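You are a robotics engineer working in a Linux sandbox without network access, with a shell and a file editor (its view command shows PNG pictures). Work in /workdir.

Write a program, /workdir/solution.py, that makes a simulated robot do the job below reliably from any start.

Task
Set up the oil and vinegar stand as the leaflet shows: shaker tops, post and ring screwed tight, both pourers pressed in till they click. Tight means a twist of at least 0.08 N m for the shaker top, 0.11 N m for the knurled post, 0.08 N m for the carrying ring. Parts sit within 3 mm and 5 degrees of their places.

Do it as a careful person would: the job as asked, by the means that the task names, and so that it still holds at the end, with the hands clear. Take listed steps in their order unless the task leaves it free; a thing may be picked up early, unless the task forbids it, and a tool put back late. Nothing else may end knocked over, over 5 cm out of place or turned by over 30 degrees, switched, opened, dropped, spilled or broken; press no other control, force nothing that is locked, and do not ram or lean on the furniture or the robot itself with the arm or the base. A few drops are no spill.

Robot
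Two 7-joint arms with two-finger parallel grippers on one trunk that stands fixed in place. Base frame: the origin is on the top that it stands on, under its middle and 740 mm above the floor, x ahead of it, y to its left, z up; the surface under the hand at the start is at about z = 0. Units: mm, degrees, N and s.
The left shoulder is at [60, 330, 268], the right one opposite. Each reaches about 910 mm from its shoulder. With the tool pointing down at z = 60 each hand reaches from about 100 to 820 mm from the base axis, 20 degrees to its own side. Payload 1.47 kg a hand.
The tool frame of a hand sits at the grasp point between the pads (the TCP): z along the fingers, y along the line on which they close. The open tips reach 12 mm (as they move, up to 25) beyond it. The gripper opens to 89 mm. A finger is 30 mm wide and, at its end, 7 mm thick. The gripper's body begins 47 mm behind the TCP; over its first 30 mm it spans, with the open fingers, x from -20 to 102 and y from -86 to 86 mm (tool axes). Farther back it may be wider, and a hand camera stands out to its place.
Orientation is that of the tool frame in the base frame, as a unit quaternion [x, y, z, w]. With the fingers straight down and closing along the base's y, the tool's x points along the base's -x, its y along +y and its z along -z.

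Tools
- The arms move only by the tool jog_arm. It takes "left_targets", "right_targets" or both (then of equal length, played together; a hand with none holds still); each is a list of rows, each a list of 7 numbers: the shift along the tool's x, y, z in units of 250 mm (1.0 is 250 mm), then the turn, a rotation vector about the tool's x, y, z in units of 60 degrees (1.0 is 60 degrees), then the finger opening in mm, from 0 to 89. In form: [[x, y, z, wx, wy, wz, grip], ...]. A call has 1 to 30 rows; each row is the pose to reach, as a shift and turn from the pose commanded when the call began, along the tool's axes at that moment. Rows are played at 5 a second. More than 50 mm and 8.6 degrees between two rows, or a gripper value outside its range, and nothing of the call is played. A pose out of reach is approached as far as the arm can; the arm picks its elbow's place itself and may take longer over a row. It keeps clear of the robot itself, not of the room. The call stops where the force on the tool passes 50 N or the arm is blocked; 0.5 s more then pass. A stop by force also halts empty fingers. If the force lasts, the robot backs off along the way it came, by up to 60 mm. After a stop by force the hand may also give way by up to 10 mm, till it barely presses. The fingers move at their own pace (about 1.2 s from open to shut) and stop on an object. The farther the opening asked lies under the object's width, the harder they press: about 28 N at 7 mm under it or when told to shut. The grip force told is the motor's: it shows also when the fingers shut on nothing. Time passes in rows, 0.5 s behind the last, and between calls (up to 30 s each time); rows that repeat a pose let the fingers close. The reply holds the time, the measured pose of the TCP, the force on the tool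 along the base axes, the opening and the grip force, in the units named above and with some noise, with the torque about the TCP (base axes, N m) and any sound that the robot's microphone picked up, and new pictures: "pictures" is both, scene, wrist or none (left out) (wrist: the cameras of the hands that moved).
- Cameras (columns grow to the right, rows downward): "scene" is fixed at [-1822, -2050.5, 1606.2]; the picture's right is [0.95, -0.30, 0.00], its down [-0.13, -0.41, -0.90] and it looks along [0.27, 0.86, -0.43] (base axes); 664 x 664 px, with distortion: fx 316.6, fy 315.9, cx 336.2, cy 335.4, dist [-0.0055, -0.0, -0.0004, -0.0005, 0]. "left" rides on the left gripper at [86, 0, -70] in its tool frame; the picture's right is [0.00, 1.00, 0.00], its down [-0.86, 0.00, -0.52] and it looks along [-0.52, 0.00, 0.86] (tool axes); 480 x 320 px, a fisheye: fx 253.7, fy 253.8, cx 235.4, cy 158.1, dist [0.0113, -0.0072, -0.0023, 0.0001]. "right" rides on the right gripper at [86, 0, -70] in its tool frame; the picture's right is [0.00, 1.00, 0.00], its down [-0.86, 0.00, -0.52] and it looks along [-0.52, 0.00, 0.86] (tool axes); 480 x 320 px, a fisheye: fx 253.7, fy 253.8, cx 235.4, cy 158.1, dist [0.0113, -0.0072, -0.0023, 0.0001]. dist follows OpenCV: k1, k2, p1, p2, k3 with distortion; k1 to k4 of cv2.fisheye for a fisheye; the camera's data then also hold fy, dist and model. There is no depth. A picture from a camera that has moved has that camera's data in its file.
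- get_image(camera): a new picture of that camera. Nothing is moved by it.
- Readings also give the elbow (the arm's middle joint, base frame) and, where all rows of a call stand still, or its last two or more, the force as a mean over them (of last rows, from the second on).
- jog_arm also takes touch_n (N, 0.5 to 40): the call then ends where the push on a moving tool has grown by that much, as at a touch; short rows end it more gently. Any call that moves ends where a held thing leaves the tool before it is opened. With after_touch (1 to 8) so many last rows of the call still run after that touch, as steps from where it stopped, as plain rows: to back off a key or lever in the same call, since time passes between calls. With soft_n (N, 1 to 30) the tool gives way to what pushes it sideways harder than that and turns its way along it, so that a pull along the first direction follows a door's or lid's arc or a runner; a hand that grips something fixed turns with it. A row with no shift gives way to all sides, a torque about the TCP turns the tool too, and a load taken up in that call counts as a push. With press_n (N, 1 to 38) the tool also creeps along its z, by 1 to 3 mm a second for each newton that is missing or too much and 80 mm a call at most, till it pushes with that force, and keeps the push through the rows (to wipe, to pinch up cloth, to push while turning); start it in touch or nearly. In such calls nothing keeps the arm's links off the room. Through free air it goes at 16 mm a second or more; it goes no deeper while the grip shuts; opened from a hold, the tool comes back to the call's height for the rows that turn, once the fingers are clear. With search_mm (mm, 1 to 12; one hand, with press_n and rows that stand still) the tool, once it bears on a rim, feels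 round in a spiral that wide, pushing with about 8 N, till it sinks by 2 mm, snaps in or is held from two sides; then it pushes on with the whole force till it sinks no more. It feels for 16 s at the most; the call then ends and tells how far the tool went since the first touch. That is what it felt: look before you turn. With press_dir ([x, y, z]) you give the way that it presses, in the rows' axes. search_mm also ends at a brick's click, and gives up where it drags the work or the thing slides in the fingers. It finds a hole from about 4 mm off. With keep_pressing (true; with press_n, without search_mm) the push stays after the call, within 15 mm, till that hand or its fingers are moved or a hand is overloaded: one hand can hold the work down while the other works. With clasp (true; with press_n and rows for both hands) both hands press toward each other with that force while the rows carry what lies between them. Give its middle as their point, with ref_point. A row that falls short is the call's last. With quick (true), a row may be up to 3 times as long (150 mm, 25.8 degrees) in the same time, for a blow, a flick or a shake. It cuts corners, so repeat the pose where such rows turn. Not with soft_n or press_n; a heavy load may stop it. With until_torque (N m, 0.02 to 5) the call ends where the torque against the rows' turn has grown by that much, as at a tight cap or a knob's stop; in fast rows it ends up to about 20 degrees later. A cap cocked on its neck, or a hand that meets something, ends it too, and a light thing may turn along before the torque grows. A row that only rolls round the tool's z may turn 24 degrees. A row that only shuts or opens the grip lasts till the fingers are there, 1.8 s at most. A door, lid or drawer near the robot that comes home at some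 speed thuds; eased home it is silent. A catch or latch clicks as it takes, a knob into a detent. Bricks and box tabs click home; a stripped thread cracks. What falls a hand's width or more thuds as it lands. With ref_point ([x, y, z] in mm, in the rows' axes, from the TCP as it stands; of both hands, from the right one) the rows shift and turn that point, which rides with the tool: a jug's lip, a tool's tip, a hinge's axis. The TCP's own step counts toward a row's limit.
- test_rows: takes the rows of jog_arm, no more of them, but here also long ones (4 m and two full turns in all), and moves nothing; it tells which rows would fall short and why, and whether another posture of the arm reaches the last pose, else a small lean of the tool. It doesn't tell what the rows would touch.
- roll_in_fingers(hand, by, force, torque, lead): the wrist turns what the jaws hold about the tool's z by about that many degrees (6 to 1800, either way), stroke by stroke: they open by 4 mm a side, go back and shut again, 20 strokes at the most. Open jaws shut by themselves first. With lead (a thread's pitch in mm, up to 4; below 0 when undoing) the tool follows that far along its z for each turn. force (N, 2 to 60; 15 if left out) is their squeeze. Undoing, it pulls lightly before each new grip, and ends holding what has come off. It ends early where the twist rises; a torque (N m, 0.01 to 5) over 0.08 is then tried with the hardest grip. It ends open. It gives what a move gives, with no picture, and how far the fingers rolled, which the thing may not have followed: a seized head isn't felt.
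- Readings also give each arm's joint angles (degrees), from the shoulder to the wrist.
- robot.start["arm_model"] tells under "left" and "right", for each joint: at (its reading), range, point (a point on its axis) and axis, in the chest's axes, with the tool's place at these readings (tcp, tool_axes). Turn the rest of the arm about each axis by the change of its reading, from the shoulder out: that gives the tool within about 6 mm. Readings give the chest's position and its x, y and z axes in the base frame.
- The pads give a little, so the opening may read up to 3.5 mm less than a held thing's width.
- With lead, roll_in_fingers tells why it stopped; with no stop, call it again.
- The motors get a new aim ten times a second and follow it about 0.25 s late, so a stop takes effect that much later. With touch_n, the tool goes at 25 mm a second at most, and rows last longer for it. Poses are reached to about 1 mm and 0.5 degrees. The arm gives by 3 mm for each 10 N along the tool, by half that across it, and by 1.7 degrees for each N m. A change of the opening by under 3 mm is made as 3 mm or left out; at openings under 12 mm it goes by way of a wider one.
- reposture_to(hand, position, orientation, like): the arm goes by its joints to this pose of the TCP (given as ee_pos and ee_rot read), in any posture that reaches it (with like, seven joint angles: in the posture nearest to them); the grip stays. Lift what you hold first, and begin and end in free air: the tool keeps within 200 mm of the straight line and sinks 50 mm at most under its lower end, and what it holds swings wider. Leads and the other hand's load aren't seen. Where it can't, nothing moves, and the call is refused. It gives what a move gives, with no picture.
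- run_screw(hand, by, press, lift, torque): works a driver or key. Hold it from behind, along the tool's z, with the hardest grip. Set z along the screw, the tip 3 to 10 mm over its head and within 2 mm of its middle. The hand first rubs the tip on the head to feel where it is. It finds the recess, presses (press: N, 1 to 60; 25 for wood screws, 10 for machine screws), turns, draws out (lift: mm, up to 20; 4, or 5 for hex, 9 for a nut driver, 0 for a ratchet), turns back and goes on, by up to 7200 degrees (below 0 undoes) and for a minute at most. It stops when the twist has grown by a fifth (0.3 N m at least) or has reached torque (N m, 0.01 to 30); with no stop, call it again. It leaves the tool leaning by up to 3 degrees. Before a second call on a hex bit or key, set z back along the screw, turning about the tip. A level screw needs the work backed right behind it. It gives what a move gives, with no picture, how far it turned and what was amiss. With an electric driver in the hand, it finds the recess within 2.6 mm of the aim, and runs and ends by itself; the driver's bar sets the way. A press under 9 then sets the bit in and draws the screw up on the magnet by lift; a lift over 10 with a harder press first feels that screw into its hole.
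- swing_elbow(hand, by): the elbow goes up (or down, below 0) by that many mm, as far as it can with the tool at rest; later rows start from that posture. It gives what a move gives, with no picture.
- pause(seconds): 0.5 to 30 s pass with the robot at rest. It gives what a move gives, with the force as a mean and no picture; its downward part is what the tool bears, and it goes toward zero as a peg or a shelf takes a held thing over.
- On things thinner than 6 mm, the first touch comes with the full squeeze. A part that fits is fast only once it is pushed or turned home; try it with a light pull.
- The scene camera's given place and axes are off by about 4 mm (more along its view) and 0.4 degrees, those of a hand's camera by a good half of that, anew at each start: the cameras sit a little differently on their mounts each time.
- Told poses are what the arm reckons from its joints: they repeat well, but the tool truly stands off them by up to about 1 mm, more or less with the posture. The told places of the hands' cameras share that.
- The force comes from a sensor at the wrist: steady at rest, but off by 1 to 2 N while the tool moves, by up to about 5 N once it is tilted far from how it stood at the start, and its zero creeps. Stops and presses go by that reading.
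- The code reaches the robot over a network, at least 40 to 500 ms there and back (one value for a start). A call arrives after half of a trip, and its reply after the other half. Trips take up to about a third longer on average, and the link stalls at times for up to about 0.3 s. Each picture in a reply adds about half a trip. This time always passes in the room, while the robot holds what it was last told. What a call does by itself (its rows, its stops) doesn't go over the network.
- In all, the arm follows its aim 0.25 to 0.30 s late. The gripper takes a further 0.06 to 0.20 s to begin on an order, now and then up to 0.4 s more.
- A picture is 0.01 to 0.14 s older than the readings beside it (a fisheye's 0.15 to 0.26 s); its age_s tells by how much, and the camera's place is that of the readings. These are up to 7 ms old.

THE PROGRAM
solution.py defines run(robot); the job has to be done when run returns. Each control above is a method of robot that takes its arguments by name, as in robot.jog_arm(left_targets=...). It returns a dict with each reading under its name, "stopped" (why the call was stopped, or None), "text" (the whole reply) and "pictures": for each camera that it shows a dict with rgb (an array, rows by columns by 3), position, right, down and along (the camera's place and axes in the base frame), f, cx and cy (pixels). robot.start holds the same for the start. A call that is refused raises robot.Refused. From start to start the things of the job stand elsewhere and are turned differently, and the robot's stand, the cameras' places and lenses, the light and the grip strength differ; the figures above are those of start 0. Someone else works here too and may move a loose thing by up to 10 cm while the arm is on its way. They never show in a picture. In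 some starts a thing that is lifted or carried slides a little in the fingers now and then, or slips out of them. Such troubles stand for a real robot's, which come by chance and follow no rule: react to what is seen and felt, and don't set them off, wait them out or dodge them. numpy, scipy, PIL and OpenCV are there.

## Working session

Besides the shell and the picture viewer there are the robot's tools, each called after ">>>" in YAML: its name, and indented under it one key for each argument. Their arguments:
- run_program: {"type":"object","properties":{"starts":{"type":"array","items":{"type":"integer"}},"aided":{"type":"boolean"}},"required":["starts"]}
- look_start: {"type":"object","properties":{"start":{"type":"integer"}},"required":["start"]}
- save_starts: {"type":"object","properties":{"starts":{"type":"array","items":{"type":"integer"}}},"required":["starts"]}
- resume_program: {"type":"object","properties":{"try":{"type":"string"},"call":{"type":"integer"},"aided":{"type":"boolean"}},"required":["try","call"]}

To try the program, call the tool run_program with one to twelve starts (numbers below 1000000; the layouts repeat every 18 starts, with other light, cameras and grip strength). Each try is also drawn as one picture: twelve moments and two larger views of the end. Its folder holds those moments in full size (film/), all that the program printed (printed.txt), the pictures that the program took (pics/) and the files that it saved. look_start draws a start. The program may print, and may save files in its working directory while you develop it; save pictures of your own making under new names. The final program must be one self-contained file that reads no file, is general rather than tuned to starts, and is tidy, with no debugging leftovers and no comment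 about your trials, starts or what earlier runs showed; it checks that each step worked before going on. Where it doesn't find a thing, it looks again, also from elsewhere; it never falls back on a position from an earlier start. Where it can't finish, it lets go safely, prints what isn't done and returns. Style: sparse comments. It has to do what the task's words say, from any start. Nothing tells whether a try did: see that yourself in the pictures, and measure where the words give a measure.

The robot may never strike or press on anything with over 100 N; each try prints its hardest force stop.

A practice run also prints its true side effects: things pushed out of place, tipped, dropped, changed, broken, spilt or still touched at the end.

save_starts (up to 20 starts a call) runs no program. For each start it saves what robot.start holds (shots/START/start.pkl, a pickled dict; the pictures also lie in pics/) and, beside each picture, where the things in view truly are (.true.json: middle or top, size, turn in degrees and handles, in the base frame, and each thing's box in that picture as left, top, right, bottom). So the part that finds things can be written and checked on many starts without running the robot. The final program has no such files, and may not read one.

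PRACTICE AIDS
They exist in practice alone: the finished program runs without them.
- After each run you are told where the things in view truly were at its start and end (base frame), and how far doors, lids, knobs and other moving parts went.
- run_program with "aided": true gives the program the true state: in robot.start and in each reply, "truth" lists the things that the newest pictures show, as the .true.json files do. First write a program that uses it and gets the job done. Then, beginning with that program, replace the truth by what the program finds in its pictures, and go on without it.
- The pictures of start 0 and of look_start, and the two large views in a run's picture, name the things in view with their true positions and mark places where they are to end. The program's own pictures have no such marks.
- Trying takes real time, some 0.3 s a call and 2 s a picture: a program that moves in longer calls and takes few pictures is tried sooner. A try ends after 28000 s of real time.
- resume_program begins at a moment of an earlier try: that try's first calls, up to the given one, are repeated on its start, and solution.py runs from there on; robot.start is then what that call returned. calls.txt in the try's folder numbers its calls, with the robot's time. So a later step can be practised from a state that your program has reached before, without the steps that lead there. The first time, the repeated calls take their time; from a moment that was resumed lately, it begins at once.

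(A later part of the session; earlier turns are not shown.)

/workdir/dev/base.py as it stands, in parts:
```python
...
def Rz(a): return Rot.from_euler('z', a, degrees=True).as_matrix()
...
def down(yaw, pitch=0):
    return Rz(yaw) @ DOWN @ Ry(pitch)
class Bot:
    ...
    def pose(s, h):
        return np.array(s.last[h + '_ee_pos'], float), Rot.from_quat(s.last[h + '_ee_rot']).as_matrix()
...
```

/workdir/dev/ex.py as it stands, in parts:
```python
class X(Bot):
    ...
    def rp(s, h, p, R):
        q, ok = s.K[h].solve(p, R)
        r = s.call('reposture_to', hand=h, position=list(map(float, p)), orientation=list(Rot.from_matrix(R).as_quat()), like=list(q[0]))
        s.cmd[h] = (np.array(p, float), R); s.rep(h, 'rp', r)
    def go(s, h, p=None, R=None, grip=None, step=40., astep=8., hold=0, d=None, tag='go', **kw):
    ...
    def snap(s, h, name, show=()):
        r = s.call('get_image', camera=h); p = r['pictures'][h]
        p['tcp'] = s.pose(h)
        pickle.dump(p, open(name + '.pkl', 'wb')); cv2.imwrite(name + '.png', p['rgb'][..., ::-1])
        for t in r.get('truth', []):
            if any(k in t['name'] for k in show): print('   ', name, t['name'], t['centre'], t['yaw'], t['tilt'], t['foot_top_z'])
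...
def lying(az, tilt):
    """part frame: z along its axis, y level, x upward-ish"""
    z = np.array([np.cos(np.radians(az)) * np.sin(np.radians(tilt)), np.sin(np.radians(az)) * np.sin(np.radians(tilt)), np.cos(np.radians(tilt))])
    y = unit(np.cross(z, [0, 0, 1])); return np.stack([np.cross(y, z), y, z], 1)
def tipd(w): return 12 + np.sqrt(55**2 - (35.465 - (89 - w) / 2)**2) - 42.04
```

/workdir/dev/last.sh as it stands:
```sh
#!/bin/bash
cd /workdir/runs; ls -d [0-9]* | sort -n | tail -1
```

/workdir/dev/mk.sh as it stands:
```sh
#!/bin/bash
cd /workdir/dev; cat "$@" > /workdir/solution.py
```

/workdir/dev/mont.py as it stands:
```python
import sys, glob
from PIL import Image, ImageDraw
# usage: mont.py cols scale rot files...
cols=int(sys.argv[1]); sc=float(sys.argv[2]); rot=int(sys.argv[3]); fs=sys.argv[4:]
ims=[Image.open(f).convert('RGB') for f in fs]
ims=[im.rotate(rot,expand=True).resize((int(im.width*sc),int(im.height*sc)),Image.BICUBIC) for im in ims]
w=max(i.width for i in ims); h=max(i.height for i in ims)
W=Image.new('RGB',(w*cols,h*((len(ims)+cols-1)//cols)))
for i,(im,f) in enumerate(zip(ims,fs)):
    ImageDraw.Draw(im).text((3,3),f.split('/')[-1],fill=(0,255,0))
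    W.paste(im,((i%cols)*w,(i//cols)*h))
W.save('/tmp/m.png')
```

>>> resume_program:
  try: "runs/008_start3"
  call: 97
  aided: true

```text
start 3: the program ran to its end; ended at 354 s after 47 calls; force stops 0; side effects: ladoxydo handle is still touched; picture: runs/010_start3/film.png
truly, at the start (base frame, mm): salt shaker middle [440.0, -34.0, 29.0], turned 135.0 degrees; pepper shaker middle [413.0, 78.0, 29.0], turned 157.0 degrees; oil bottle middle [339.0, 270.0, 58.0], turned 158.0 degrees; vinegar bottle middle [395.0, 381.0, 58.0], turned -55.0 degrees; shaker top middle [126.0, -165.0, 9.0], turned -25.0 degrees; shaker top middle [212.0, -271.0, 9.0], turned -120.0 degrees; knurled post middle [358.0, -142.0, 75.0], turned -94.0 degrees; carrying ring middle [172.0, -12.0, 7.0], turned 73.0 degrees; pourer middle [542.0, -191.0, 11.0], turned -102.0 degrees; pourer middle [210.0, -130.0, 11.0], turned 128.0 degrees; fittings block middle [353.0, -202.0, 10.0], turned -94.0 degrees; marble plinth middle [305.0, 50.0, 20.0], turned -90.0 degrees; leaflet middle [636.0, 133.0, 133.0], turned -92.0 degrees
truly, at the end (base frame, mm): salt shaker middle [270.0, 95.0, 49.0], turned -179.0 degrees; pepper shaker middle [269.0, 4.0, 49.0], turned 179.0 degrees; oil bottle middle [339.0, 270.0, 58.0], turned 158.0 degrees; vinegar bottle middle [395.0, 381.0, 58.0], turned -55.0 degrees; shaker top middle [270.0, 95.0, 77.0], turned 157.0 degrees; shaker top middle [212.0, -271.0, 9.0], turned -120.0 degrees; knurled post middle [317.0, 49.0, 90.0], turned -95.0 degrees; carrying ring middle [317.0, 49.0, 179.0], turned 89.0 degrees; pourer middle [542.0, -191.0, 11.0], turned -102.0 degrees; pourer middle [210.0, -130.0, 11.0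], turned 128.0 degrees; marble plinth middle [305.0, 49.0, 20.0], turned -91.0 degrees; fittings block middle [353.0, -202.0, 10.0], turned -94.0 degrees; leaflet middle [636.0, 133.0, 133.0], turned -92.0 degrees
, 50.2, 213.4] z [-0.  0. -1.] yaw 95.2 w 6.9 28.0 F [0.1, 0.0, 0.0] T [0.0, 0.0, 0.13]   q [ 44  -1  12 121   0  60 140] t 340.1
31 go [317.2, 50.2, 213.4] z [-0.  0. -1.] yaw 93.7 w 6.9 27.4 F [0.1, -0.2, 0.0] T [0.02, -0.01, 0.14]   q [ 44  -1  12 121   0  60 142] t 341.2
    c knurled post [317.0, 50.0, 90.0] -94.0 0 [20.0, 160.0]
    c carrying ring [317.0, 50.0, 179.0] 94.0 0 [150.0, 207.0]
33 go [317.2, 50.2, 213.4] z [-0.  0. -1.] yaw 92.1 w 6.9 28.3 F [0.2, -0.1, -0.2] T [0.0, 0.01, 0.14]   q [ 44  -1  12 121   0  60 143] t 342.5
34 go [317.2, 50.2, 213.4] z [-0.  0. -1.] yaw 90.8 w 6.9 28.1 F [0.1, -0.1, -0.3] T [0.01, 0.0, 0.13]   q [ 44  -1  12 121   0  60 145] t 343.7
    c knurled post [317.0, 50.0, 90.0] -94.0 0 [20.0, 160.0]
    c carrying ring [317.0, 50.0, 179.0] 91.0 0 [150.0, 207.0]
36 go [317.2, 50.2, 213.4] z [ 0.  0. -1.] yaw 89.6 w 7.1 28.2 F [0.4, -0.3, -0.4] T [0.01, 0.02, 0.31]   q [ 44  -1  12 121   0  60 146] t 344.9
37 go [317.2, 50.2, 213.4] z [ 0.  0. -1.] yaw 88.9 w 7.1 27.7 F [0.6, -0.8, -0.3] T [0.01, 0.02, 0.77]   q [ 44  -1  12 121   0  60 147] t 346.1
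    c knurled post [317.0, 50.0, 90.0] -94.0 0 [20.0, 160.0]
    c carrying ring [317.0, 50.0, 179.0] 90.0 0 [150.0, 207.0]
39 go [317.2, 50.5, 213.5] z [-0.  0. -1.] yaw 85.1 w 9.7 28.0 F [0.8, -0.1, -0.1] T [0.01, 0.04, 0.88]   q [ 43  -1  12 121   0  60 151] t 347.4
40 go [317.1, 50.8, 213.4] z [-0.  0. -1.] yaw 81.1 w 11.6 28.3 F [1.1, 0.8, 0.0] T [-0.03, 0.04, 0.9]   q [ 43  -1  12 121   0  60 154] t 348.5
    c knurled post [317.0, 50.0, 90.0] -94.0 0 [20.0, 160.0]
    c carrying ring [317.0, 50.0, 179.0] 90.0 0 [150.0, 207.0]
42 go [317.1, 51.1, 213.5] z [-0.    0.01 -1.  ] yaw 76.9 w 13.6 27.4 F [3.0, 3.0, -0.3] T [0.07, 0.0, 0.93]   q [ 43  -1  12 121   1  60 158] t 349.8
43 go [317.7, 51.0, 213.7] z [-0.    0.01 -1.  ] yaw 73.0 w 15.3 28.0 F [2.4, 3.5, -0.3] T [0.07, 0.02, 0.87]   q [ 43  -1  13 121   1  60 162] t 351.0
    c knurled post [317.0, 49.0, 90.0] -95.0 0 [20.0, 160.0]
    c carrying ring [317.0, 49.0, 179.0] 89.0 0 [150.0, 207.0]
45 go [317.8, 51.1, 213.7] z [-0.    0.01 -1.  ] yaw 69.1 w 17.2 28.0 F [2.3, 2.3, -0.1] T [0.16, 0.06, 0.91]   q [ 43  -1  13 121   1  60 166] t 352.2
46 go [318.0, 51.3, 213.7] z [-0.    0.01 -1.  ] yaw 64.9 w 18.8 27.6 F [2.7, 2.1, -0.4] T [0.34, 0.06, 0.93]   q [ 43  -1  13 121   1  60 170] t 353.4
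    c knurled post [317.0, 49.0, 90.0] -95.0 0 [20.0, 160.0]
    c carrying ring [317.0, 49.0, 179.0] 89.0 0 [150.0, 207.0]
```

```bash
cd /workdir/runs/$(/workdir/dev/last.sh); pwd; cut -c1-230 printed.txt | sed 's/z \[[^]]*\]//' | head -32
```

```text
/workdir/runs/010_start3
1 go [316.6, 49.7, 250.0]  yaw -89.9 w 55.6 0.0 F [0.0, 0.1, -0.3] T [0.01, 0.02, 0.0]   q [113  -5 -56 116  -4  67 -31] t 278.9
2 go [317.4, 49.1, 214.1]  yaw -90.0 w 55.6 0.0 F [0.1, -0.1, -0.6] T [0.02, 0.03, 0.0]   q [112  -2 -56 121  -2  61 -33] t 279.8
3 go [317.4, 49.1, 213.9]  yaw -90.0 w 6.9 27.9 F [-0.1, -0.1, -0.5] T [0.01, 0.01, 0.02]   q [112  -2 -56 121  -2  61 -33] t 281.4
    a carrying ring [317.0, 50.0, 183.0] 90.0 0 [154.0, 211.0]
5 go [317.2, 50.5, 213.5]  yaw 89.7 w 6.9 28.1 F [1.2, 5.0, -0.5] T [0.17, -0.03, 0.03]   q [ 97  -2 -41 121  -1  60 147] t 285.5
6 go [317.5, 50.4, 213.3]  yaw 89.6 w 56.0 0.0 F [0.2, 0.0, -0.4] T [0.01, 0.04, 0.0]   q [ 97  -1 -41 121  -1  60 147] t 287.5
7 go [317.2, 49.2, 214.1]  yaw -89.9 w 56.0 0.1 F [0.1, 0.0, -0.5] T [0.01, 0.02, 0.0]   q [ 90  -2 -34 121  -1  61 -33] t 289.9
8 go [317.1, 49.3, 214.0]  yaw -89.9 w 6.9 28.3 F [0.3, 0.0, -0.5] T [0.0, 0.02, 0.02]   q [ 90  -2 -34 121  -1  60 -33] t 291.4
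9 go [317.2, 50.1, 213.4]  yaw 89.9 w 6.9 27.6 F [1.3, 4.9, -0.3] T [0.2, -0.07, 0.01]   q [ 80  -1 -24 121   0  60 146] t 295.4
10 go [317.4, 50.0, 213.2]  yaw 89.8 w 55.6 0.0 F [0.3, 0.0, -0.4] T [0.0, 0.06, -0.01]   q [ 80  -1 -24 121   0  60 146] t 297.4
11 go [317.0, 49.2, 214.4]  yaw -89.8 w 55.6 0.1 F [0.1, 0.0, -0.4] T [0.01, 0.03, 0.0]   q [ 74  -1 -18 121  -1  61 -34] t 299.8
12 go [317.0, 49.2, 214.3]  yaw -89.9 w 6.9 28.1 F [0.5, 0.0, -0.4] T [0.0, 0.03, -0.01]   q [ 74  -1 -18 121  -1  61 -34] t 301.6
13 go [317.3, 50.3, 213.6]  yaw 89.8 w 6.9 28.0 F [0.9, 5.1, -0.5] T [0.2, -0.02, 0.02]   q [ 66  -1 -10 121   0  60 146] t 305.5
14 go [317.7, 50.1, 213.4]  yaw 89.7 w 55.6 0.1 F [0.0, 0.0, -0.5] T [0.0, 0.01, 0.0]   q [ 66  -1 -11 121   0  60 146] t 307.5
15 go [316.6, 49.4, 214.1]  yaw -89.7 w 55.6 0.1 F [0.1, 0.0, -0.2] T [0.0, 0.03, 0.0]   q [ 63  -1  -7 121   0  61 -34] t 310.1
16 go [316.9, 49.5, 214.0]  yaw -89.8 w 6.9 27.4 F [1.6, 0.5, -0.3] T [-0.04, -0.02, -0.01]   q [ 63  -1  -7 121   0  60 -34] t 311.9
17 go [317.1, 49.9, 213.4]  yaw 90.2 w 6.9 27.6 F [1.7, 2.6, -0.4] T [0.04, -0.01, 0.02]   q [ 57  -1  -1 121   0  60 146] t 316.6
18 go [316.6, 49.3, 213.9]  yaw 89.8 w 55.6 0.0 F [0.0, 0.2, -0.5] T [-0.02, 0.01, -0.01]   q [ 57  -1  -1 121   0  61 146] t 318.0
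19 go [317.0, 49.5, 214.5]  yaw -89.9 w 55.6 0.1 F [0.1, 0.2, -0.4] T [-0.02, 0.02, -0.02]   q [ 54  -1   2 121   0  60 -34] t 320.4
20 go [316.9, 49.4, 214.3]  yaw -90.0 w 6.9 27.8 F [1.1, 0.3, -0.3] T [-0.01, -0.02, -0.02]   q [ 54  -1   2 120   0  61 -34] t 322.2
21 go [317.2, 50.2, 213.8]  yaw 89.7 w 6.9 28.2 F [1.4, 3.7, -0.2] T [0.35, 0.0, 0.02]   q [ 49  -1   7 121   0  60 146] t 327.0
22 go [317.0, 49.2, 214.2]  yaw 90.2 w 56.4 0.1 F [0.3, 0.1, -0.3] T [0.0, 0.06, -0.01]   q [ 49  -1   7 121   0  61 146] t 328.5
23 go [317.3, 49.1, 213.9]  yaw -89.5 w 56.4 0.1 F [0.3, 0.2, -0.5] T [-0.05, 0.06, 0.0]   q [ 48  -1   8 120   0  61 -35] t 330.9
24 go [317.1, 49.5, 213.8]  yaw -90.0 w 6.9 27.5 F [0.4, 0.2, -0.2] T [0.0, 0.01, -0.01]   q [ 48  -1   8 120   0  61 -34] t 332.7
25 go [317.2, 50.1, 213.4]  yaw 99.0 w 6.9 27.9 F [0.0, 0.5, -0.2] T [0.0, 0.06, -0.13] stopped in row 16 (right hand): the torque grew by the amount asked; the commanded pose is now the measured on  q [ 44  -
stopped in row 16 (right hand): the torque grew by the amount asked; the commanded pose is now the measured one
    b knurled post [317.0, 50.0, 90.0] -94.0 0 [20.0, 160.0]
    b carrying ring [317.0, 50.0, 179.0] 99.0 0 [150.0, 207.0]
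27 go [317.1, 50.2, 213.4]  yaw 98.2 w 6.9 27.3 F [0.1, 0.0, -0.3] T [0.02, 0.01, 0.1]   q [ 44  -1  12 121   0  60 137] t 337.6
28 go [317.1, 50.2, 213.4]  yaw 96.6 w 6.9 27.8 F [0.2, 0.0, -0.2] T [0.0, 0.01, 0.12]   q [ 44  -1  12 121   0  60 139] t 338.8
    c knurled post [317.0, 50.0, 90.0] -94.0 0 [20.0, 160.0]
    c carrying ring [317.0, 50.0, 179.0] 97.0 0 [150.0, 207.0]
```

```bash
cd /workdir/dev; cat > e1.py <<'EOF'
def run(robot):
    b = X(robot)
    h = 'right'
    c = np.array([317, 50, 0.])
    b.go(h, c + [0, 0, 250], down(270), grip=56)
    b.go(h, c + [0, 0, 214], hold=1)
    b.go(h, grip=0)
    b.go(h, R=down(310), astep=10, hold=2); b.snap(h, 'a', ['ring', 'post'])
    for i in range(8):
        b.go(h, grip=0)
        R = b.cmd[h][1]
        r = b.go(h, R=R @ Rz(179.9), astep=12, until_torque=0.25, hold=2)
        if r['stopped']: break
        b.go(h, grip=56)
        b.go(h, R=R, astep=22)
    b.snap(h, 'b', ['ring', 'post'])
    b.go(h, grip=40); b.go(h, d=[0, 0, 100])
    b.rp(h, [300, -400, 330], down(180))
    print('=====')
    h = 'left'
    for (x, y, tx, ty, yaw) in ((339, 270, 335, 108, 270), (395, 381, 335, -8, 90)):
        b.rp(h, [x, y, 280], down(180))
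        b.go(h, [x, y, 170], grip=50, hold=2); b.snap(h, 'c%d' % yaw, ['bottle'])
        b.go(h, [x, y, 123], step=15, hold=1)
        b.go(h, grip=8)
        b.go(h, [x, y, 200], hold=2); b.snap(h, 'd%d' % yaw, ['bottle'])
        b.go(h, [x, y, 345], hold=2)
        b.go(h, [tx, ty, 345], down(yaw))
        b.go(h, [tx, ty, 170], hold=2); b.snap(h, 'e%d' % yaw, ['bottle'])
        b.go(h, [tx, ty, 138], step=2, touch_n=7); b.snap(h, 'f%d' % yaw, ['bottle'])
        b.go(h, grip=40)
        b.go(h, [tx, ty, 300])
EOF
./mk.sh base.py kin.py ex.py e1.py
```

```text
(no output)
```

>>> resume_program:
  try: "runs/008_start3"
  call: 97
  aided: true

```text
start 3: the program ran to its end; ended at 397 s after 65 calls; force stops 0; side effects: none; picture: runs/011_start3/film.png
truly, at the start (base frame, mm): salt shaker middle [440.0, -34.0, 29.0], turned 135.0 degrees; pepper shaker middle [413.0, 78.0, 29.0], turned 157.0 degrees; oil bottle middle [339.0, 270.0, 58.0], turned 158.0 degrees; vinegar bottle middle [395.0, 381.0, 58.0], turned -55.0 degrees; shaker top middle [126.0, -165.0, 9.0], turned -25.0 degrees; shaker top middle [212.0, -271.0, 9.0], turned -120.0 degrees; knurled post middle [358.0, -142.0, 75.0], turned -94.0 degrees; carrying ring middle [172.0, -12.0, 7.0], turned 73.0 degrees; pourer middle [542.0, -191.0, 11.0], turned -102.0 degrees; pourer middle [210.0, -130.0, 11.0], turned 128.0 degrees; fittings block middle [353.0, -202.0, 10.0], turned -94.0 degrees; marble plinth middle [305.0, 50.0, 20.0], turned -90.0 degrees; leaflet middle [636.0, 133.0, 133.0], turned -92.0 degrees
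truly, at the end (base frame, mm): salt shaker middle [269.0, 95.0, 49.0], turned -178.0 degrees; pepper shaker middle [269.0, 4.0, 49.0], turned 180.0 degrees; oil bottle middle [336.0, 108.0, 78.0], turned -114.0 degrees; vinegar bottle middle [335.0, -8.0, 78.0], turned -150.0 degrees; shaker top middle [269.0, 95.0, 77.0], turned 158.0 degrees; shaker top middle [212.0, -271.0, 9.0], turned -120.0 degrees; knurled post middle [317.0, 50.0, 90.0], turned -94.0 degrees; carrying ring middle [317.0, 50.0, 179.0], turned 90.0 degrees; pourer middle [542.0, -191.0, 11.0], turned -102.0 degrees; pourer middle [210.0, -130.0, 11.0], turned 128.0 degrees; marble plinth middle [305.0, 50.0, 20.0], turned -90.0 degrees; fittings block middle [353.0, -202.0, 10.0], turned -94.0 degrees; leaflet middle [636.0, 133.0, 133.0], turned -92.0 degrees
-1.] yaw -90.1 w 40.5 0.0 F [0.0, 0.3, 0.4] T [-0.05, 0.0, 0.01]   q [ -8 -22  46 147  20  50 113] t 372.1
50 go [334.0, 108.7, 300.0] z [ 0.  0. -1.] yaw -90.1 w 40.5 0.0 F [-0.4, 0.1, 0.3] T [-0.03, -0.06, 0.0]   q [ -6 -32  36 128  18  79 111] t 373.6
51 rp [395.1, 380.9, 280.3] z [ 0. -0. -1.] yaw -180.0 w 40.5 0.0 F [-0.2, 0.0, 0.3] T [-0.01, -0.03, 0.0]   q [ -8 -27   0 134   0  73  -9] t 376.8
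52 go [395.1, 381.0, 169.8] z [-0.  0. -1.] yaw 180.0 w 50.4 0.1 F [0.0, 0.1, 0.7] T [-0.02, 0.01, 0.0]   q [ -8 -21   0 148   0  53  -8] t 378.3
    c90 oil bottle [336.0, 108.0, 78.0] -114.0 0 [20.0, 136.0]
    c90 vinegar bottle [395.0, 381.0, 58.0] -55.0 0 [0.0, 116.0]
54 go [394.6, 381.2, 122.7] z [-0.  0. -1.] yaw 180.0 w 50.4 0.0 F [-0.1, 0.1, 0.5] T [-0.02, -0.02, 0.0]   q [ -8 -16   0 152   0  44  -8] t 380.0
55 go [394.5, 381.2, 122.5] z [-0. -0. -1.] yaw -180.0 w 22.0 27.9 F [-0.1, 0.2, 0.7] T [-0.04, -0.03, 0.0]   q [ -8 -16   0 152   0  44  -8] t 381.8
56 go [394.6, 380.8, 200.0] z [-0.  0. -1.] yaw 180.0 w 22.0 28.5 F [0.0, 0.3, -1.0] T [-0.05, 0.0, 0.0]   q [ -8 -24   0 145   0  59  -8] t 383.1
    d90 oil bottle [336.0, 108.0, 78.0] -114.0 0 [20.0, 136.0]
    d90 vinegar bottle [395.0, 381.0, 135.0] -60.0 0 [77.0, 193.0]
58 go [394.9, 380.7, 345.1] z [-0.  0. -1.] yaw 180.0 w 22.0 28.1 F [-0.2, 0.2, -1.2] T [-0.03, -0.04, 0.0]   q [ -8 -27   0 123   0  84  -8] t 385.0
59 go [334.7, -8.4, 344.7] z [ 0. -0. -1.] yaw 89.8 w 22.0 27.6 F [0.0, 0.3, -1.0] T [-0.05, -0.01, 0.0]   q [ 24 -10  24 107   4  81 -42] t 388.1
60 go [335.0, -7.7, 170.1] z [ 0.  0. -1.] yaw 90.0 w 22.0 27.1 F [0.0, 0.1, -1.2] T [-0.02, -0.01, 0.0]   q [ 25  -3  26 130   1  53 -40] t 390.1
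    e90 oil bottle [336.0, 108.0, 78.0] -114.0 0 [20.0, 136.0]
    e90 vinegar bottle [335.0, -8.0, 105.0] -150.0 0 [47.0, 163.0]
62 go [335.2, -8.4, 143.2] z [-0.  0. -1.] yaw 90.0 w 22.0 27.8 F [-0.5, 0.6, 0.7] T [-0.01, 0.0, 0.0] stopped in row 16 (left hand): the force on the tool changed by as much as was asked; the commanded pose now l  q [ 25   0  26 132   0  48 -39] t 394.1
    f90 oil bottle [336.0, 108.0, 78.0] -114.0 0 [20.0, 136.0]
    f90 vinegar bottle [335.0, -8.0, 78.0] -150.0 0 [20.0, 136.0]
64 go [335.2, -8.4, 143.1] z [-0.  0. -1.] yaw 90.0 w 40.5 0.1 F [0.0, 0.2, 0.2] T [-0.03, 0.0, 0.0]   q [ 25   0  26 132   0  48 -39] t 395.3
65 go [334.0, -6.7, 299.8] z [ 0.  0. -1.] yaw 90.0 w 40.5 0.0 F [-0.2, 0.3, 0.0] T [-0.03, -0.03, 0.0]   q [ 24 -10  24 114   4  74 -43] t 396.7
```

```bash
cd /workdir/runs/$(/workdir/dev/last.sh); pwd; grep -B9 ===== printed.txt | cut -c1-200 | sed 's/z \[[^]]*\]//';  grep '^    a' printed.txt; tail -1 calls.txt; python3 /workdir/dev/mont.py 4 1 180 [c-f]270.png [c-f]90.png
```

```text
/workdir/runs/011_start3
28 go [316.7, 49.9, 214.3]  yaw 130.3 w 56.0 0.1 F [-0.1, -0.2, -0.4] T [0.03, -0.01, -0.01]   q [ 44  -1  12 120   0  61 105] t 342.8
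29 go [316.9, 49.2, 214.7]  yaw -49.8 w 56.0 0.1 F [0.2, 0.0, -0.3] T [0.01, 0.02, 0.01]   q [ 43  -1  13 121   0  61 -74] t 345.2
30 go [317.1, 49.4, 214.6]  yaw -49.9 w 6.9 28.3 F [0.7, 0.7, -0.4] T [0.04, -0.04, -0.02]   q [ 43  -1  13 121   0  60 -74] t 346.8
31 go [317.1, 49.2, 214.4]  yaw -90.5 w 7.1 27.2 F [0.0, -0.9, -0.1] T [-0.03, 0.02, 0.23] stopped in row 4 (right hand): the torque grew by the amount asked; the commanded pose is now 
    b knurled post [317.0, 50.0, 90.0] -94.0 0 [20.0, 160.0]
    b carrying ring [317.0, 50.0, 179.0] 90.0 0 [150.0, 207.0]
33 go [317.1, 49.2, 214.4]  yaw -91.0 w 40.5 0.1 F [-0.1, 0.0, -0.4] T [0.0, 0.0, 0.0]   q [ 42  -1  14 121   0  61 -33] t 350.0
34 go [316.7, 49.5, 314.0]  yaw -91.0 w 40.5 0.0 F [0.0, 0.1, -1.1] T [-0.02, 0.01, -0.01]   q [ 42  -4  14 107   1  77 -34] t 351.1
35 rp [299.6, -400.2, 330.0]  yaw 179.7 w 40.5 0.1 F [0.0, -0.1, -0.3] T [0.02, 0.02, 0.01]   q [-16 -45   0 137   0  88 -16] t 353.1
=====
    a knurled post [317.0, 50.0, 90.0] -57.0 0 [20.0, 160.0]
    a carrying ring [317.0, 50.0, 183.0] 130.0 0 [154.0, 211.0]
162 396.7 s jog_arm
```

View /tmp/m.png

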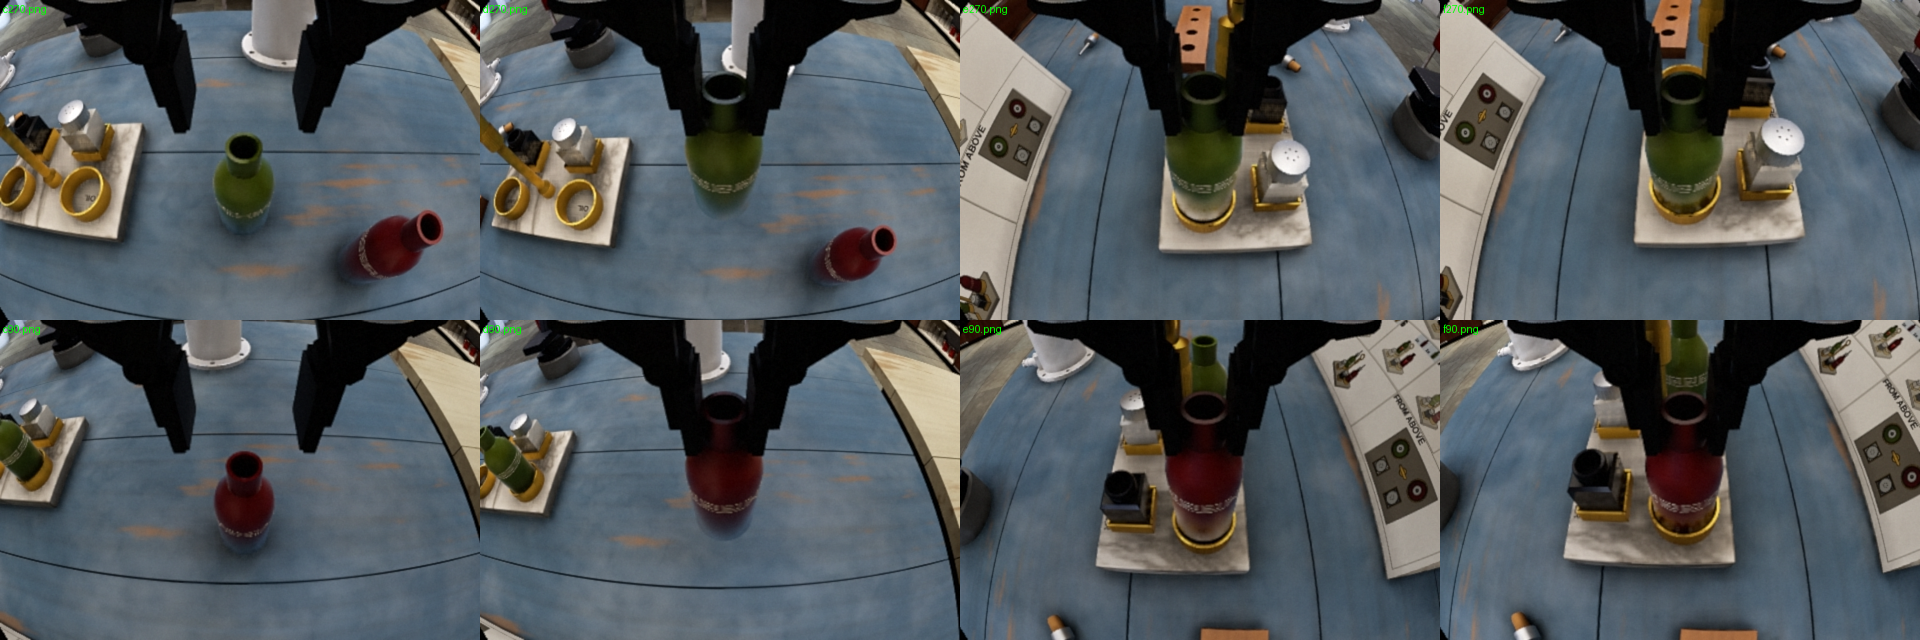

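```bash
cd /workdir/dev; cat > e1.py <<'EOF'
def run(robot):
    b = X(robot)
    b.rp('left', [300, 330, 330], down(180))
    h = 'right'
    for k, (x, y, az, tx, ty, side) in enumerate(((542, -191, 78, 335, -8, 200), (210, -130, -52, 336, 108, 150))):
        Rp = lying(az, 90); o = np.array([x, y, 11.]) - 31 * Rp[:, 2]
        g = o + 32 * Rp[:, 2]
        R = down(az + 180, 0)
        p = g + [0, 0, tipd(22) + 2 - g[2]]
        b.rp(h, p + [0, 0, 290], R)
        b.go(h, p + [0, 0, 50], grip=45, hold=2); b.snap(h, 'a%d' % k, ['pourer'])
        b.go(h, p, step=15, hold=2)
        b.go(h, grip=10)
        p1, R1 = b.pose(h); Rh, ph = R1.T @ Rp, R1.T @ (o - p1)
        b.go(h, d=[0, 0, 280])
        if k == 1: side = 195
        Rt = Rz(side) @ Rh.T; pt = np.array([tx, ty, 136]) - Rt @ ph
        b.rp(h, pt + [0, 0, 160], Rt)
        b.go(h, pt + [0, 0, 8], hold=2); b.snap(h, 'b%d' % k, ['pourer'])
        b.go(h, pt + [0, 0, -17], step=1, touch_n=4); b.snap(h, 'c%d' % k, ['pourer'])
        if k == 0:
            for i in range(8): b.go(h, d=[0, 0, -1.5], hold=2)
            b.snap(h, 'd%d' % k, ['pourer'])
        b.go(h, grip=35)
        b.go(h, d=[0, 0, 160]); 
        if k == 1:
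            b.rp(h, [tx, ty, 300], down(270))
            b.go(h, [tx, ty, 225], grip=13, hold=2); b.snap(h, 'd%d' % k, ['pourer'])
            b.go(h, [tx, ty, 190], hold=2)
            b.go(h, [tx, ty, 170], step=1, touch_n=3)
            for i in range(9): b.go(h, d=[0, 0, -1.5], hold=2)
            b.snap(h, 'e%d' % k, ['pourer'])
            b.go(h, d=[0, 0, 100]); b.snap(h, 'f%d' % k, ['pourer'])
EOF
./mk.sh base.py kin.py ex.py e1.py
```

```text
(no output)
```

>>> resume_program:
  try: "runs/011_start3"
  call: 162
  aided: true

```text
start 3: the program ran to its end; ended at 476 s after 53 calls; force stops 0; side effects: none; picture: runs/012_start3/film.png
truly, at the start (base frame, mm): salt shaker middle [440.0, -34.0, 29.0], turned 135.0 degrees; pepper shaker middle [413.0, 78.0, 29.0], turned 157.0 degrees; oil bottle middle [339.0, 270.0, 58.0], turned 158.0 degrees; vinegar bottle middle [395.0, 381.0, 58.0], turned -55.0 degrees; shaker top middle [126.0, -165.0, 9.0], turned -25.0 degrees; shaker top middle [212.0, -271.0, 9.0], turned -120.0 degrees; knurled post middle [358.0, -142.0, 75.0], turned -94.0 degrees; carrying ring middle [172.0, -12.0, 7.0], turned 73.0 degrees; pourer middle [542.0, -191.0, 11.0], turned -102.0 degrees; pourer middle [210.0, -130.0, 11.0], turned 128.0 degrees; fittings block middle [353.0, -202.0, 10.0], turned -94.0 degrees; marble plinth middle [305.0, 50.0, 20.0], turned -90.0 degrees; leaflet middle [636.0, 133.0, 133.0], turned -92.0 degrees
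truly, at the end (base frame, mm): salt shaker middle [269.0, 95.0, 49.0], turned -178.0 degrees; pepper shaker middle [269.0, 4.0, 49.0], turned 180.0 degrees; oil bottle middle [438.0, 283.0, 22.0], turned 89.0 degrees; vinegar bottle middle [336.0, -8.0, 78.0], turned -146.0 degrees; shaker top middle [269.0, 95.0, 77.0], turned 158.0 degrees; shaker top middle [212.0, -271.0, 9.0], turned -120.0 degrees; knurled post middle [317.0, 50.0, 90.0], turned -94.0 degrees; carrying ring middle [317.0, 50.0, 179.0], turned 90.0 degrees; pourer middle [315.0, -173.0, 18.0], turned -151.0 degrees; pourer middle [322.0, 95.0, 49.0], turned -163.0 degrees; marble plinth middle [305.0, 50.0, 20.0], turned -90.0 degrees; leaflet middle [636.0, 133.0, 133.0], turned -92.0 degrees; fittings block middle [353.0, -202.0, 10.0], turned -94.0 degrees
 T [0.04, -0.1, -0.02]   q [  79   -4    5  141 -106   75  138] t 452.9
37 rp [335.8, 108.0, 300.0] z [-0.  0. -1.] yaw -90.2 w 35.1 0.1 F [-0.4, 0.1, -0.6] T [0.0, -0.04, -0.01]   q [ 58   8  -1  96   0  77 -32] t 457.1
38 go [336.4, 107.8, 225.4] z [-0.  0. -1.] yaw -90.2 w 13.2 0.1 F [-0.3, 0.1, -0.5] T [-0.01, -0.03, 0.0]   q [ 58   9   0 106   0  65 -32] t 458.4
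    d1 pourer [315.0, -173.0, 18.0] -151.0 67 [-8.0, 43.0]
    d1 pourer [322.0, 95.0, 49.0] -163.0 35 [15.0, 82.0]
40 go [336.1, 107.4, 190.1] z [-0.  0. -1.] yaw -90.2 w 13.2 0.0 F [-0.2, 0.2, -0.4] T [-0.03, -0.02, 0.0]   q [ 58  11   0 110   0  59 -32] t 459.7
41 go [336.5, 107.8, 170.4] z [-0.  0. -1.] yaw -90.2 w 13.2 0.0 F [-0.1, 0.1, -0.4] T [0.0, 0.0, 0.0]   q [ 57  12   0 111   0  56 -32] t 464.2
42 go [336.5, 108.1, 168.4] z [-0.  0. -1.] yaw -90.2 w 13.2 0.0 F [-0.4, 0.0, -0.5] T [0.0, -0.05, 0.0]   q [ 57  13   0 111   0  56 -32] t 465.4
43 go [336.6, 107.9, 167.3] z [-0.  0. -1.] yaw -90.2 w 13.2 0.0 F [-0.3, 0.1, -0.3] T [0.0, -0.03, 0.0]   q [ 57  13   0 112   0  56 -32] t 466.6
44 go [336.1, 107.4, 165.3] z [-0.  0. -1.] yaw -90.2 w 13.2 0.1 F [-0.3, 0.3, -0.3] T [-0.04, -0.03, 0.0]   q [ 57  13   0 112   0  56 -32] t 467.8
45 go [336.1, 107.5, 163.9] z [-0.  0. -1.] yaw -90.2 w 13.2 0.0 F [-0.5, 0.2, -0.2] T [-0.02, -0.06, 0.0]   q [ 57  13   0 112   0  56 -32] t 469.0
46 go [336.1, 107.6, 162.3] z [-0.  0. -1.] yaw -90.2 w 13.2 0.1 F [-0.3, 0.0, -0.5] T [0.0, -0.03, -0.01]   q [ 57  13   0 112   0  55 -32] t 470.1
47 go [336.1, 107.7, 161.0] z [-0.  0. -1.] yaw -90.2 w 13.2 0.1 F [-0.5, 0.2, -0.4] T [-0.02, -0.05, 0.0]   q [ 57  13   0 112   0  55 -32] t 471.3
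48 go [336.3, 107.5, 160.2] z [-0.  0. -1.] yaw -90.2 w 13.2 0.0 F [-0.6, 0.2, -0.5] T [-0.02, -0.06, 0.0]   q [ 57  13   0 112   0  55 -32] t 472.5
49 go [336.3, 107.8, 157.9] z [-0.  0. -1.] yaw -90.2 w 13.2 0.1 F [-0.5, 0.0, -0.5] T [0.0, -0.06, 0.01]   q [ 57  13   0 112   0  55 -32] t 473.7
50 go [336.4, 107.7, 156.9] z [-0.  0. -1.] yaw -90.2 w 13.2 0.2 F [-0.3, 0.3, -0.2] T [-0.04, -0.04, -0.01]   q [ 57  13   0 112   0  54 -32] t 474.8
    e1 pourer [315.0, -173.0, 18.0] -151.0 67 [-8.0, 43.0]
    e1 pourer [322.0, 95.0, 49.0] -163.0 35 [15.0, 82.0]
52 go [335.7, 107.3, 257.2] z [-0.  0. -1.] yaw -90.2 w 13.2 0.1 F [-0.5, 0.5, -0.4] T [-0.06, -0.05, 0.01]   q [ 56   8   1 102   0  70 -32] t 476.1
    f1 pourer [315.0, -173.0, 18.0] -151.0 67 [-8.0, 43.0]
    f1 pourer [322.0, 95.0, 49.0] -163.0 35 [15.0, 82.0]
```

```bash
cd /workdir/runs/$(/workdir/dev/last.sh); pwd; cat printed.txt | sed 's/z \[[^]]*\]//; s/q \[[^]]*\]//; s/the force on the tool.*commanded pose//' | cut -c1-220 | head -42;  tail -1 calls.txt; python3 /workdir/dev/mont.py 4 1 180 [a-d]0.png [b-f]1.png
```

```text
/workdir/runs/012_start3
1 rp [301.0, 328.9, 330.1]  yaw 179.9 w 39.6 0.0 F [-0.3, 0.1, 0.2] T [-0.02, -0.04, -0.01]    t 398.4
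2 rp [542.8, -189.4, 317.0]  yaw -101.9 w 40.5 0.0 F [-0.4, 0.1, -0.4] T [0.0, -0.05, 0.0]    t 400.3
3 go [542.3, -189.7, 76.9]  yaw -102.0 w 45.2 0.0 F [-0.1, 0.1, -0.2] T [-0.02, 0.0, 0.0]    t 402.5
    a0 pourer [542.0, -191.0, 11.0] -102.0 90 [0.0, 22.0]
    a0 pourer [210.0, -130.0, 11.0] 128.0 90 [0.0, 22.0]
5 go [542.4, -190.1, 26.7]  yaw -102.0 w 45.2 0.1 F [-0.3, 0.2, -0.3] T [-0.03, -0.03, 0.0]    t 404.4
6 go [542.3, -190.1, 26.7]  yaw -102.0 w 21.6 27.6 F [-0.3, 0.2, -0.3] T [-0.02, -0.02, 0.0]    t 405.9
7 go [541.4, -190.2, 307.8]  yaw -102.0 w 21.6 27.5 F [0.1, 0.0, -0.6] T [0.01, 0.03, -0.01]    t 407.9
8 rp [472.4, -171.9, 308.4]  yaw -157.3 w 10.4 0.1 F [0.0, 0.3, -0.7] T [-0.01, -0.05, -0.03] stopped (right hand): the held thing left the tool; the commanded pose is now the measured one {'heard': 'thud'}  t 410.6
9 go [360.4, -219.8, 216.5]  yaw -157.4 w 10.4 0.1 F [0.0, 0.0, -0.6] T [0.02, -0.03, 0.0]    t 412.4
    b0 pourer [315.0, -173.0, 18.0] -151.0 67 [-8.0, 43.0]
    b0 pourer [210.0, -130.0, 11.0] 128.0 90 [0.0, 22.0]
11 go [342.6, -227.7, 201.8]  yaw -157.4 w 10.4 0.0 F [0.1, 0.3, -0.3] T [-0.02, 0.01, -0.02]    t 418.0
    c0 pourer [315.0, -173.0, 18.0] -151.0 67 [-8.0, 43.0]
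    c0 pourer [210.0, -130.0, 11.0] 128.0 90 [0.0, 22.0]
13 go [341.0, -227.9, 201.0]  yaw -157.4 w 10.4 0.1 F [0.1, 0.1, -0.3] T [-0.01, 0.0, -0.01]    t 419.3
14 go [340.4, -228.6, 199.8]  yaw -157.4 w 10.4 0.1 F [-0.1, 0.2, -0.3] T [-0.01, -0.02, -0.01]    t 420.5
15 go [339.0, -228.7, 198.7]  yaw -157.4 w 10.4 0.0 F [0.0, -0.2, -0.3] T [0.03, 0.0, 0.01]    t 421.6
16 go [338.2, -229.8, 198.5]  yaw -157.4 w 10.4 0.1 F [0.1, -0.1, -0.4] T [0.03, -0.01, 0.01]    t 422.8
17 go [336.7, -229.8, 197.5]  yaw -157.4 w 10.4 0.0 F [-0.1, 0.1, -0.3] T [0.01, -0.02, -0.01]    t 424.0
18 go [336.1, -230.4, 196.6]  yaw -157.4 w 10.4 0.1 F [0.1, 0.1, -0.3] T [0.0, 0.0, -0.01]    t 425.2
19 go [334.6, -230.7, 195.5]  yaw -157.4 w 10.4 0.0 F [-0.1, 0.1, -0.4] T [0.0, -0.03, -0.01]    t 426.4
20 go [333.6, -231.5, 195.1]  yaw -157.4 w 10.4 0.0 F [-0.2, 0.1, -0.4] T [0.0, -0.05, -0.01]    t 427.5
    d0 pourer [315.0, -173.0, 18.0] -151.0 67 [-8.0, 43.0]
    d0 pourer [210.0, -130.0, 11.0] 128.0 90 [0.0, 22.0]
22 go [333.6, -231.5, 195.0]  yaw -157.4 w 35.1 0.0 F [-0.2, 0.1, -0.3] T [0.0, -0.04, -0.01]    t 428.8
23 go [451.4, -181.9, 291.1]  yaw -157.4 w 35.1 0.0 F [-0.3, 0.1, -0.5] T [0.01, -0.06, -0.03]    t 430.3
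24 rp [210.5, -130.2, 316.6]  yaw 128.0 w 35.1 0.0 F [0.0, 0.1, -0.5] T [0.0, 0.01, -0.01]    t 432.4
25 go [210.1, -131.1, 77.1]  yaw 128.0 w 45.2 0.1 F [-0.2, 0.1, -0.4] T [-0.02, -0.01, 0.0]    t 434.6
    a1 pourer [315.0, -173.0, 18.0] -151.0 67 [-8.0, 43.0]
    a1 pourer [210.0, -130.0, 11.0] 128.0 90 [0.0, 22.0]
27 go [210.1, -130.6, 26.7]  yaw 128.0 w 45.2 0.0 F [-0.2, 0.2, -0.3] T [-0.02, -0.01, 0.0]    t 436.4
28 go [210.1, -130.6, 26.7]  yaw 128.0 w 21.6 28.0 F [-0.3, 0.1, -0.3] T [-0.02, -0.02, 0.0]    t 437.8
29 go [210.8, -131.2, 306.7]  yaw 128.0 w 21.6 28.0 F [-0.3, -0.2, -0.4] T [0.03, -0.05, -0.01]    t 439.8
30 rp [320.8, 103.5, 327.5]  yaw -165.0 w 21.1 27.0 F [-0.2, 0.0, -0.4] T [0.01, -0.03, -0.01]    t 442.6
31 go [321.0, 103.8, 175.2]  yaw -165.0 w 21.1 27.5 F [-0.4, 0.1, -0.6] T [0.02, -0.05, -0.04]    t 444.4
    b1 pourer [315.0, -173.0, 18.0] -151.0 67 [-8.0, 43.0]
    b1 pourer [335.0, 108.0, 174.0] -154.0 0 [143.0, 205.0]
33 go [320.9, 103.4, 150.9]  yaw -164.9 w 21.1 27.3 F [-0.4, 0.0, -0.4] T [0.02, -0.02, -0.01]    t 450.3
    c1 pourer [315.0, -173.0, 18.0] -151.0 67 [-8.0, 43.0]
    c1 pourer [335.0, 107.0, 150.0] -154.0 0 [119.0, 181.0]
35 go [320.9, 103.4, 150.9]  yaw -164.9 w 35.1 0.0 F [-0.5, 0.0, -0.3] T [0.02, -0.03, -0.02]  {'heard': 'thud'}  t 451.6
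215 476.1 s get_image
```

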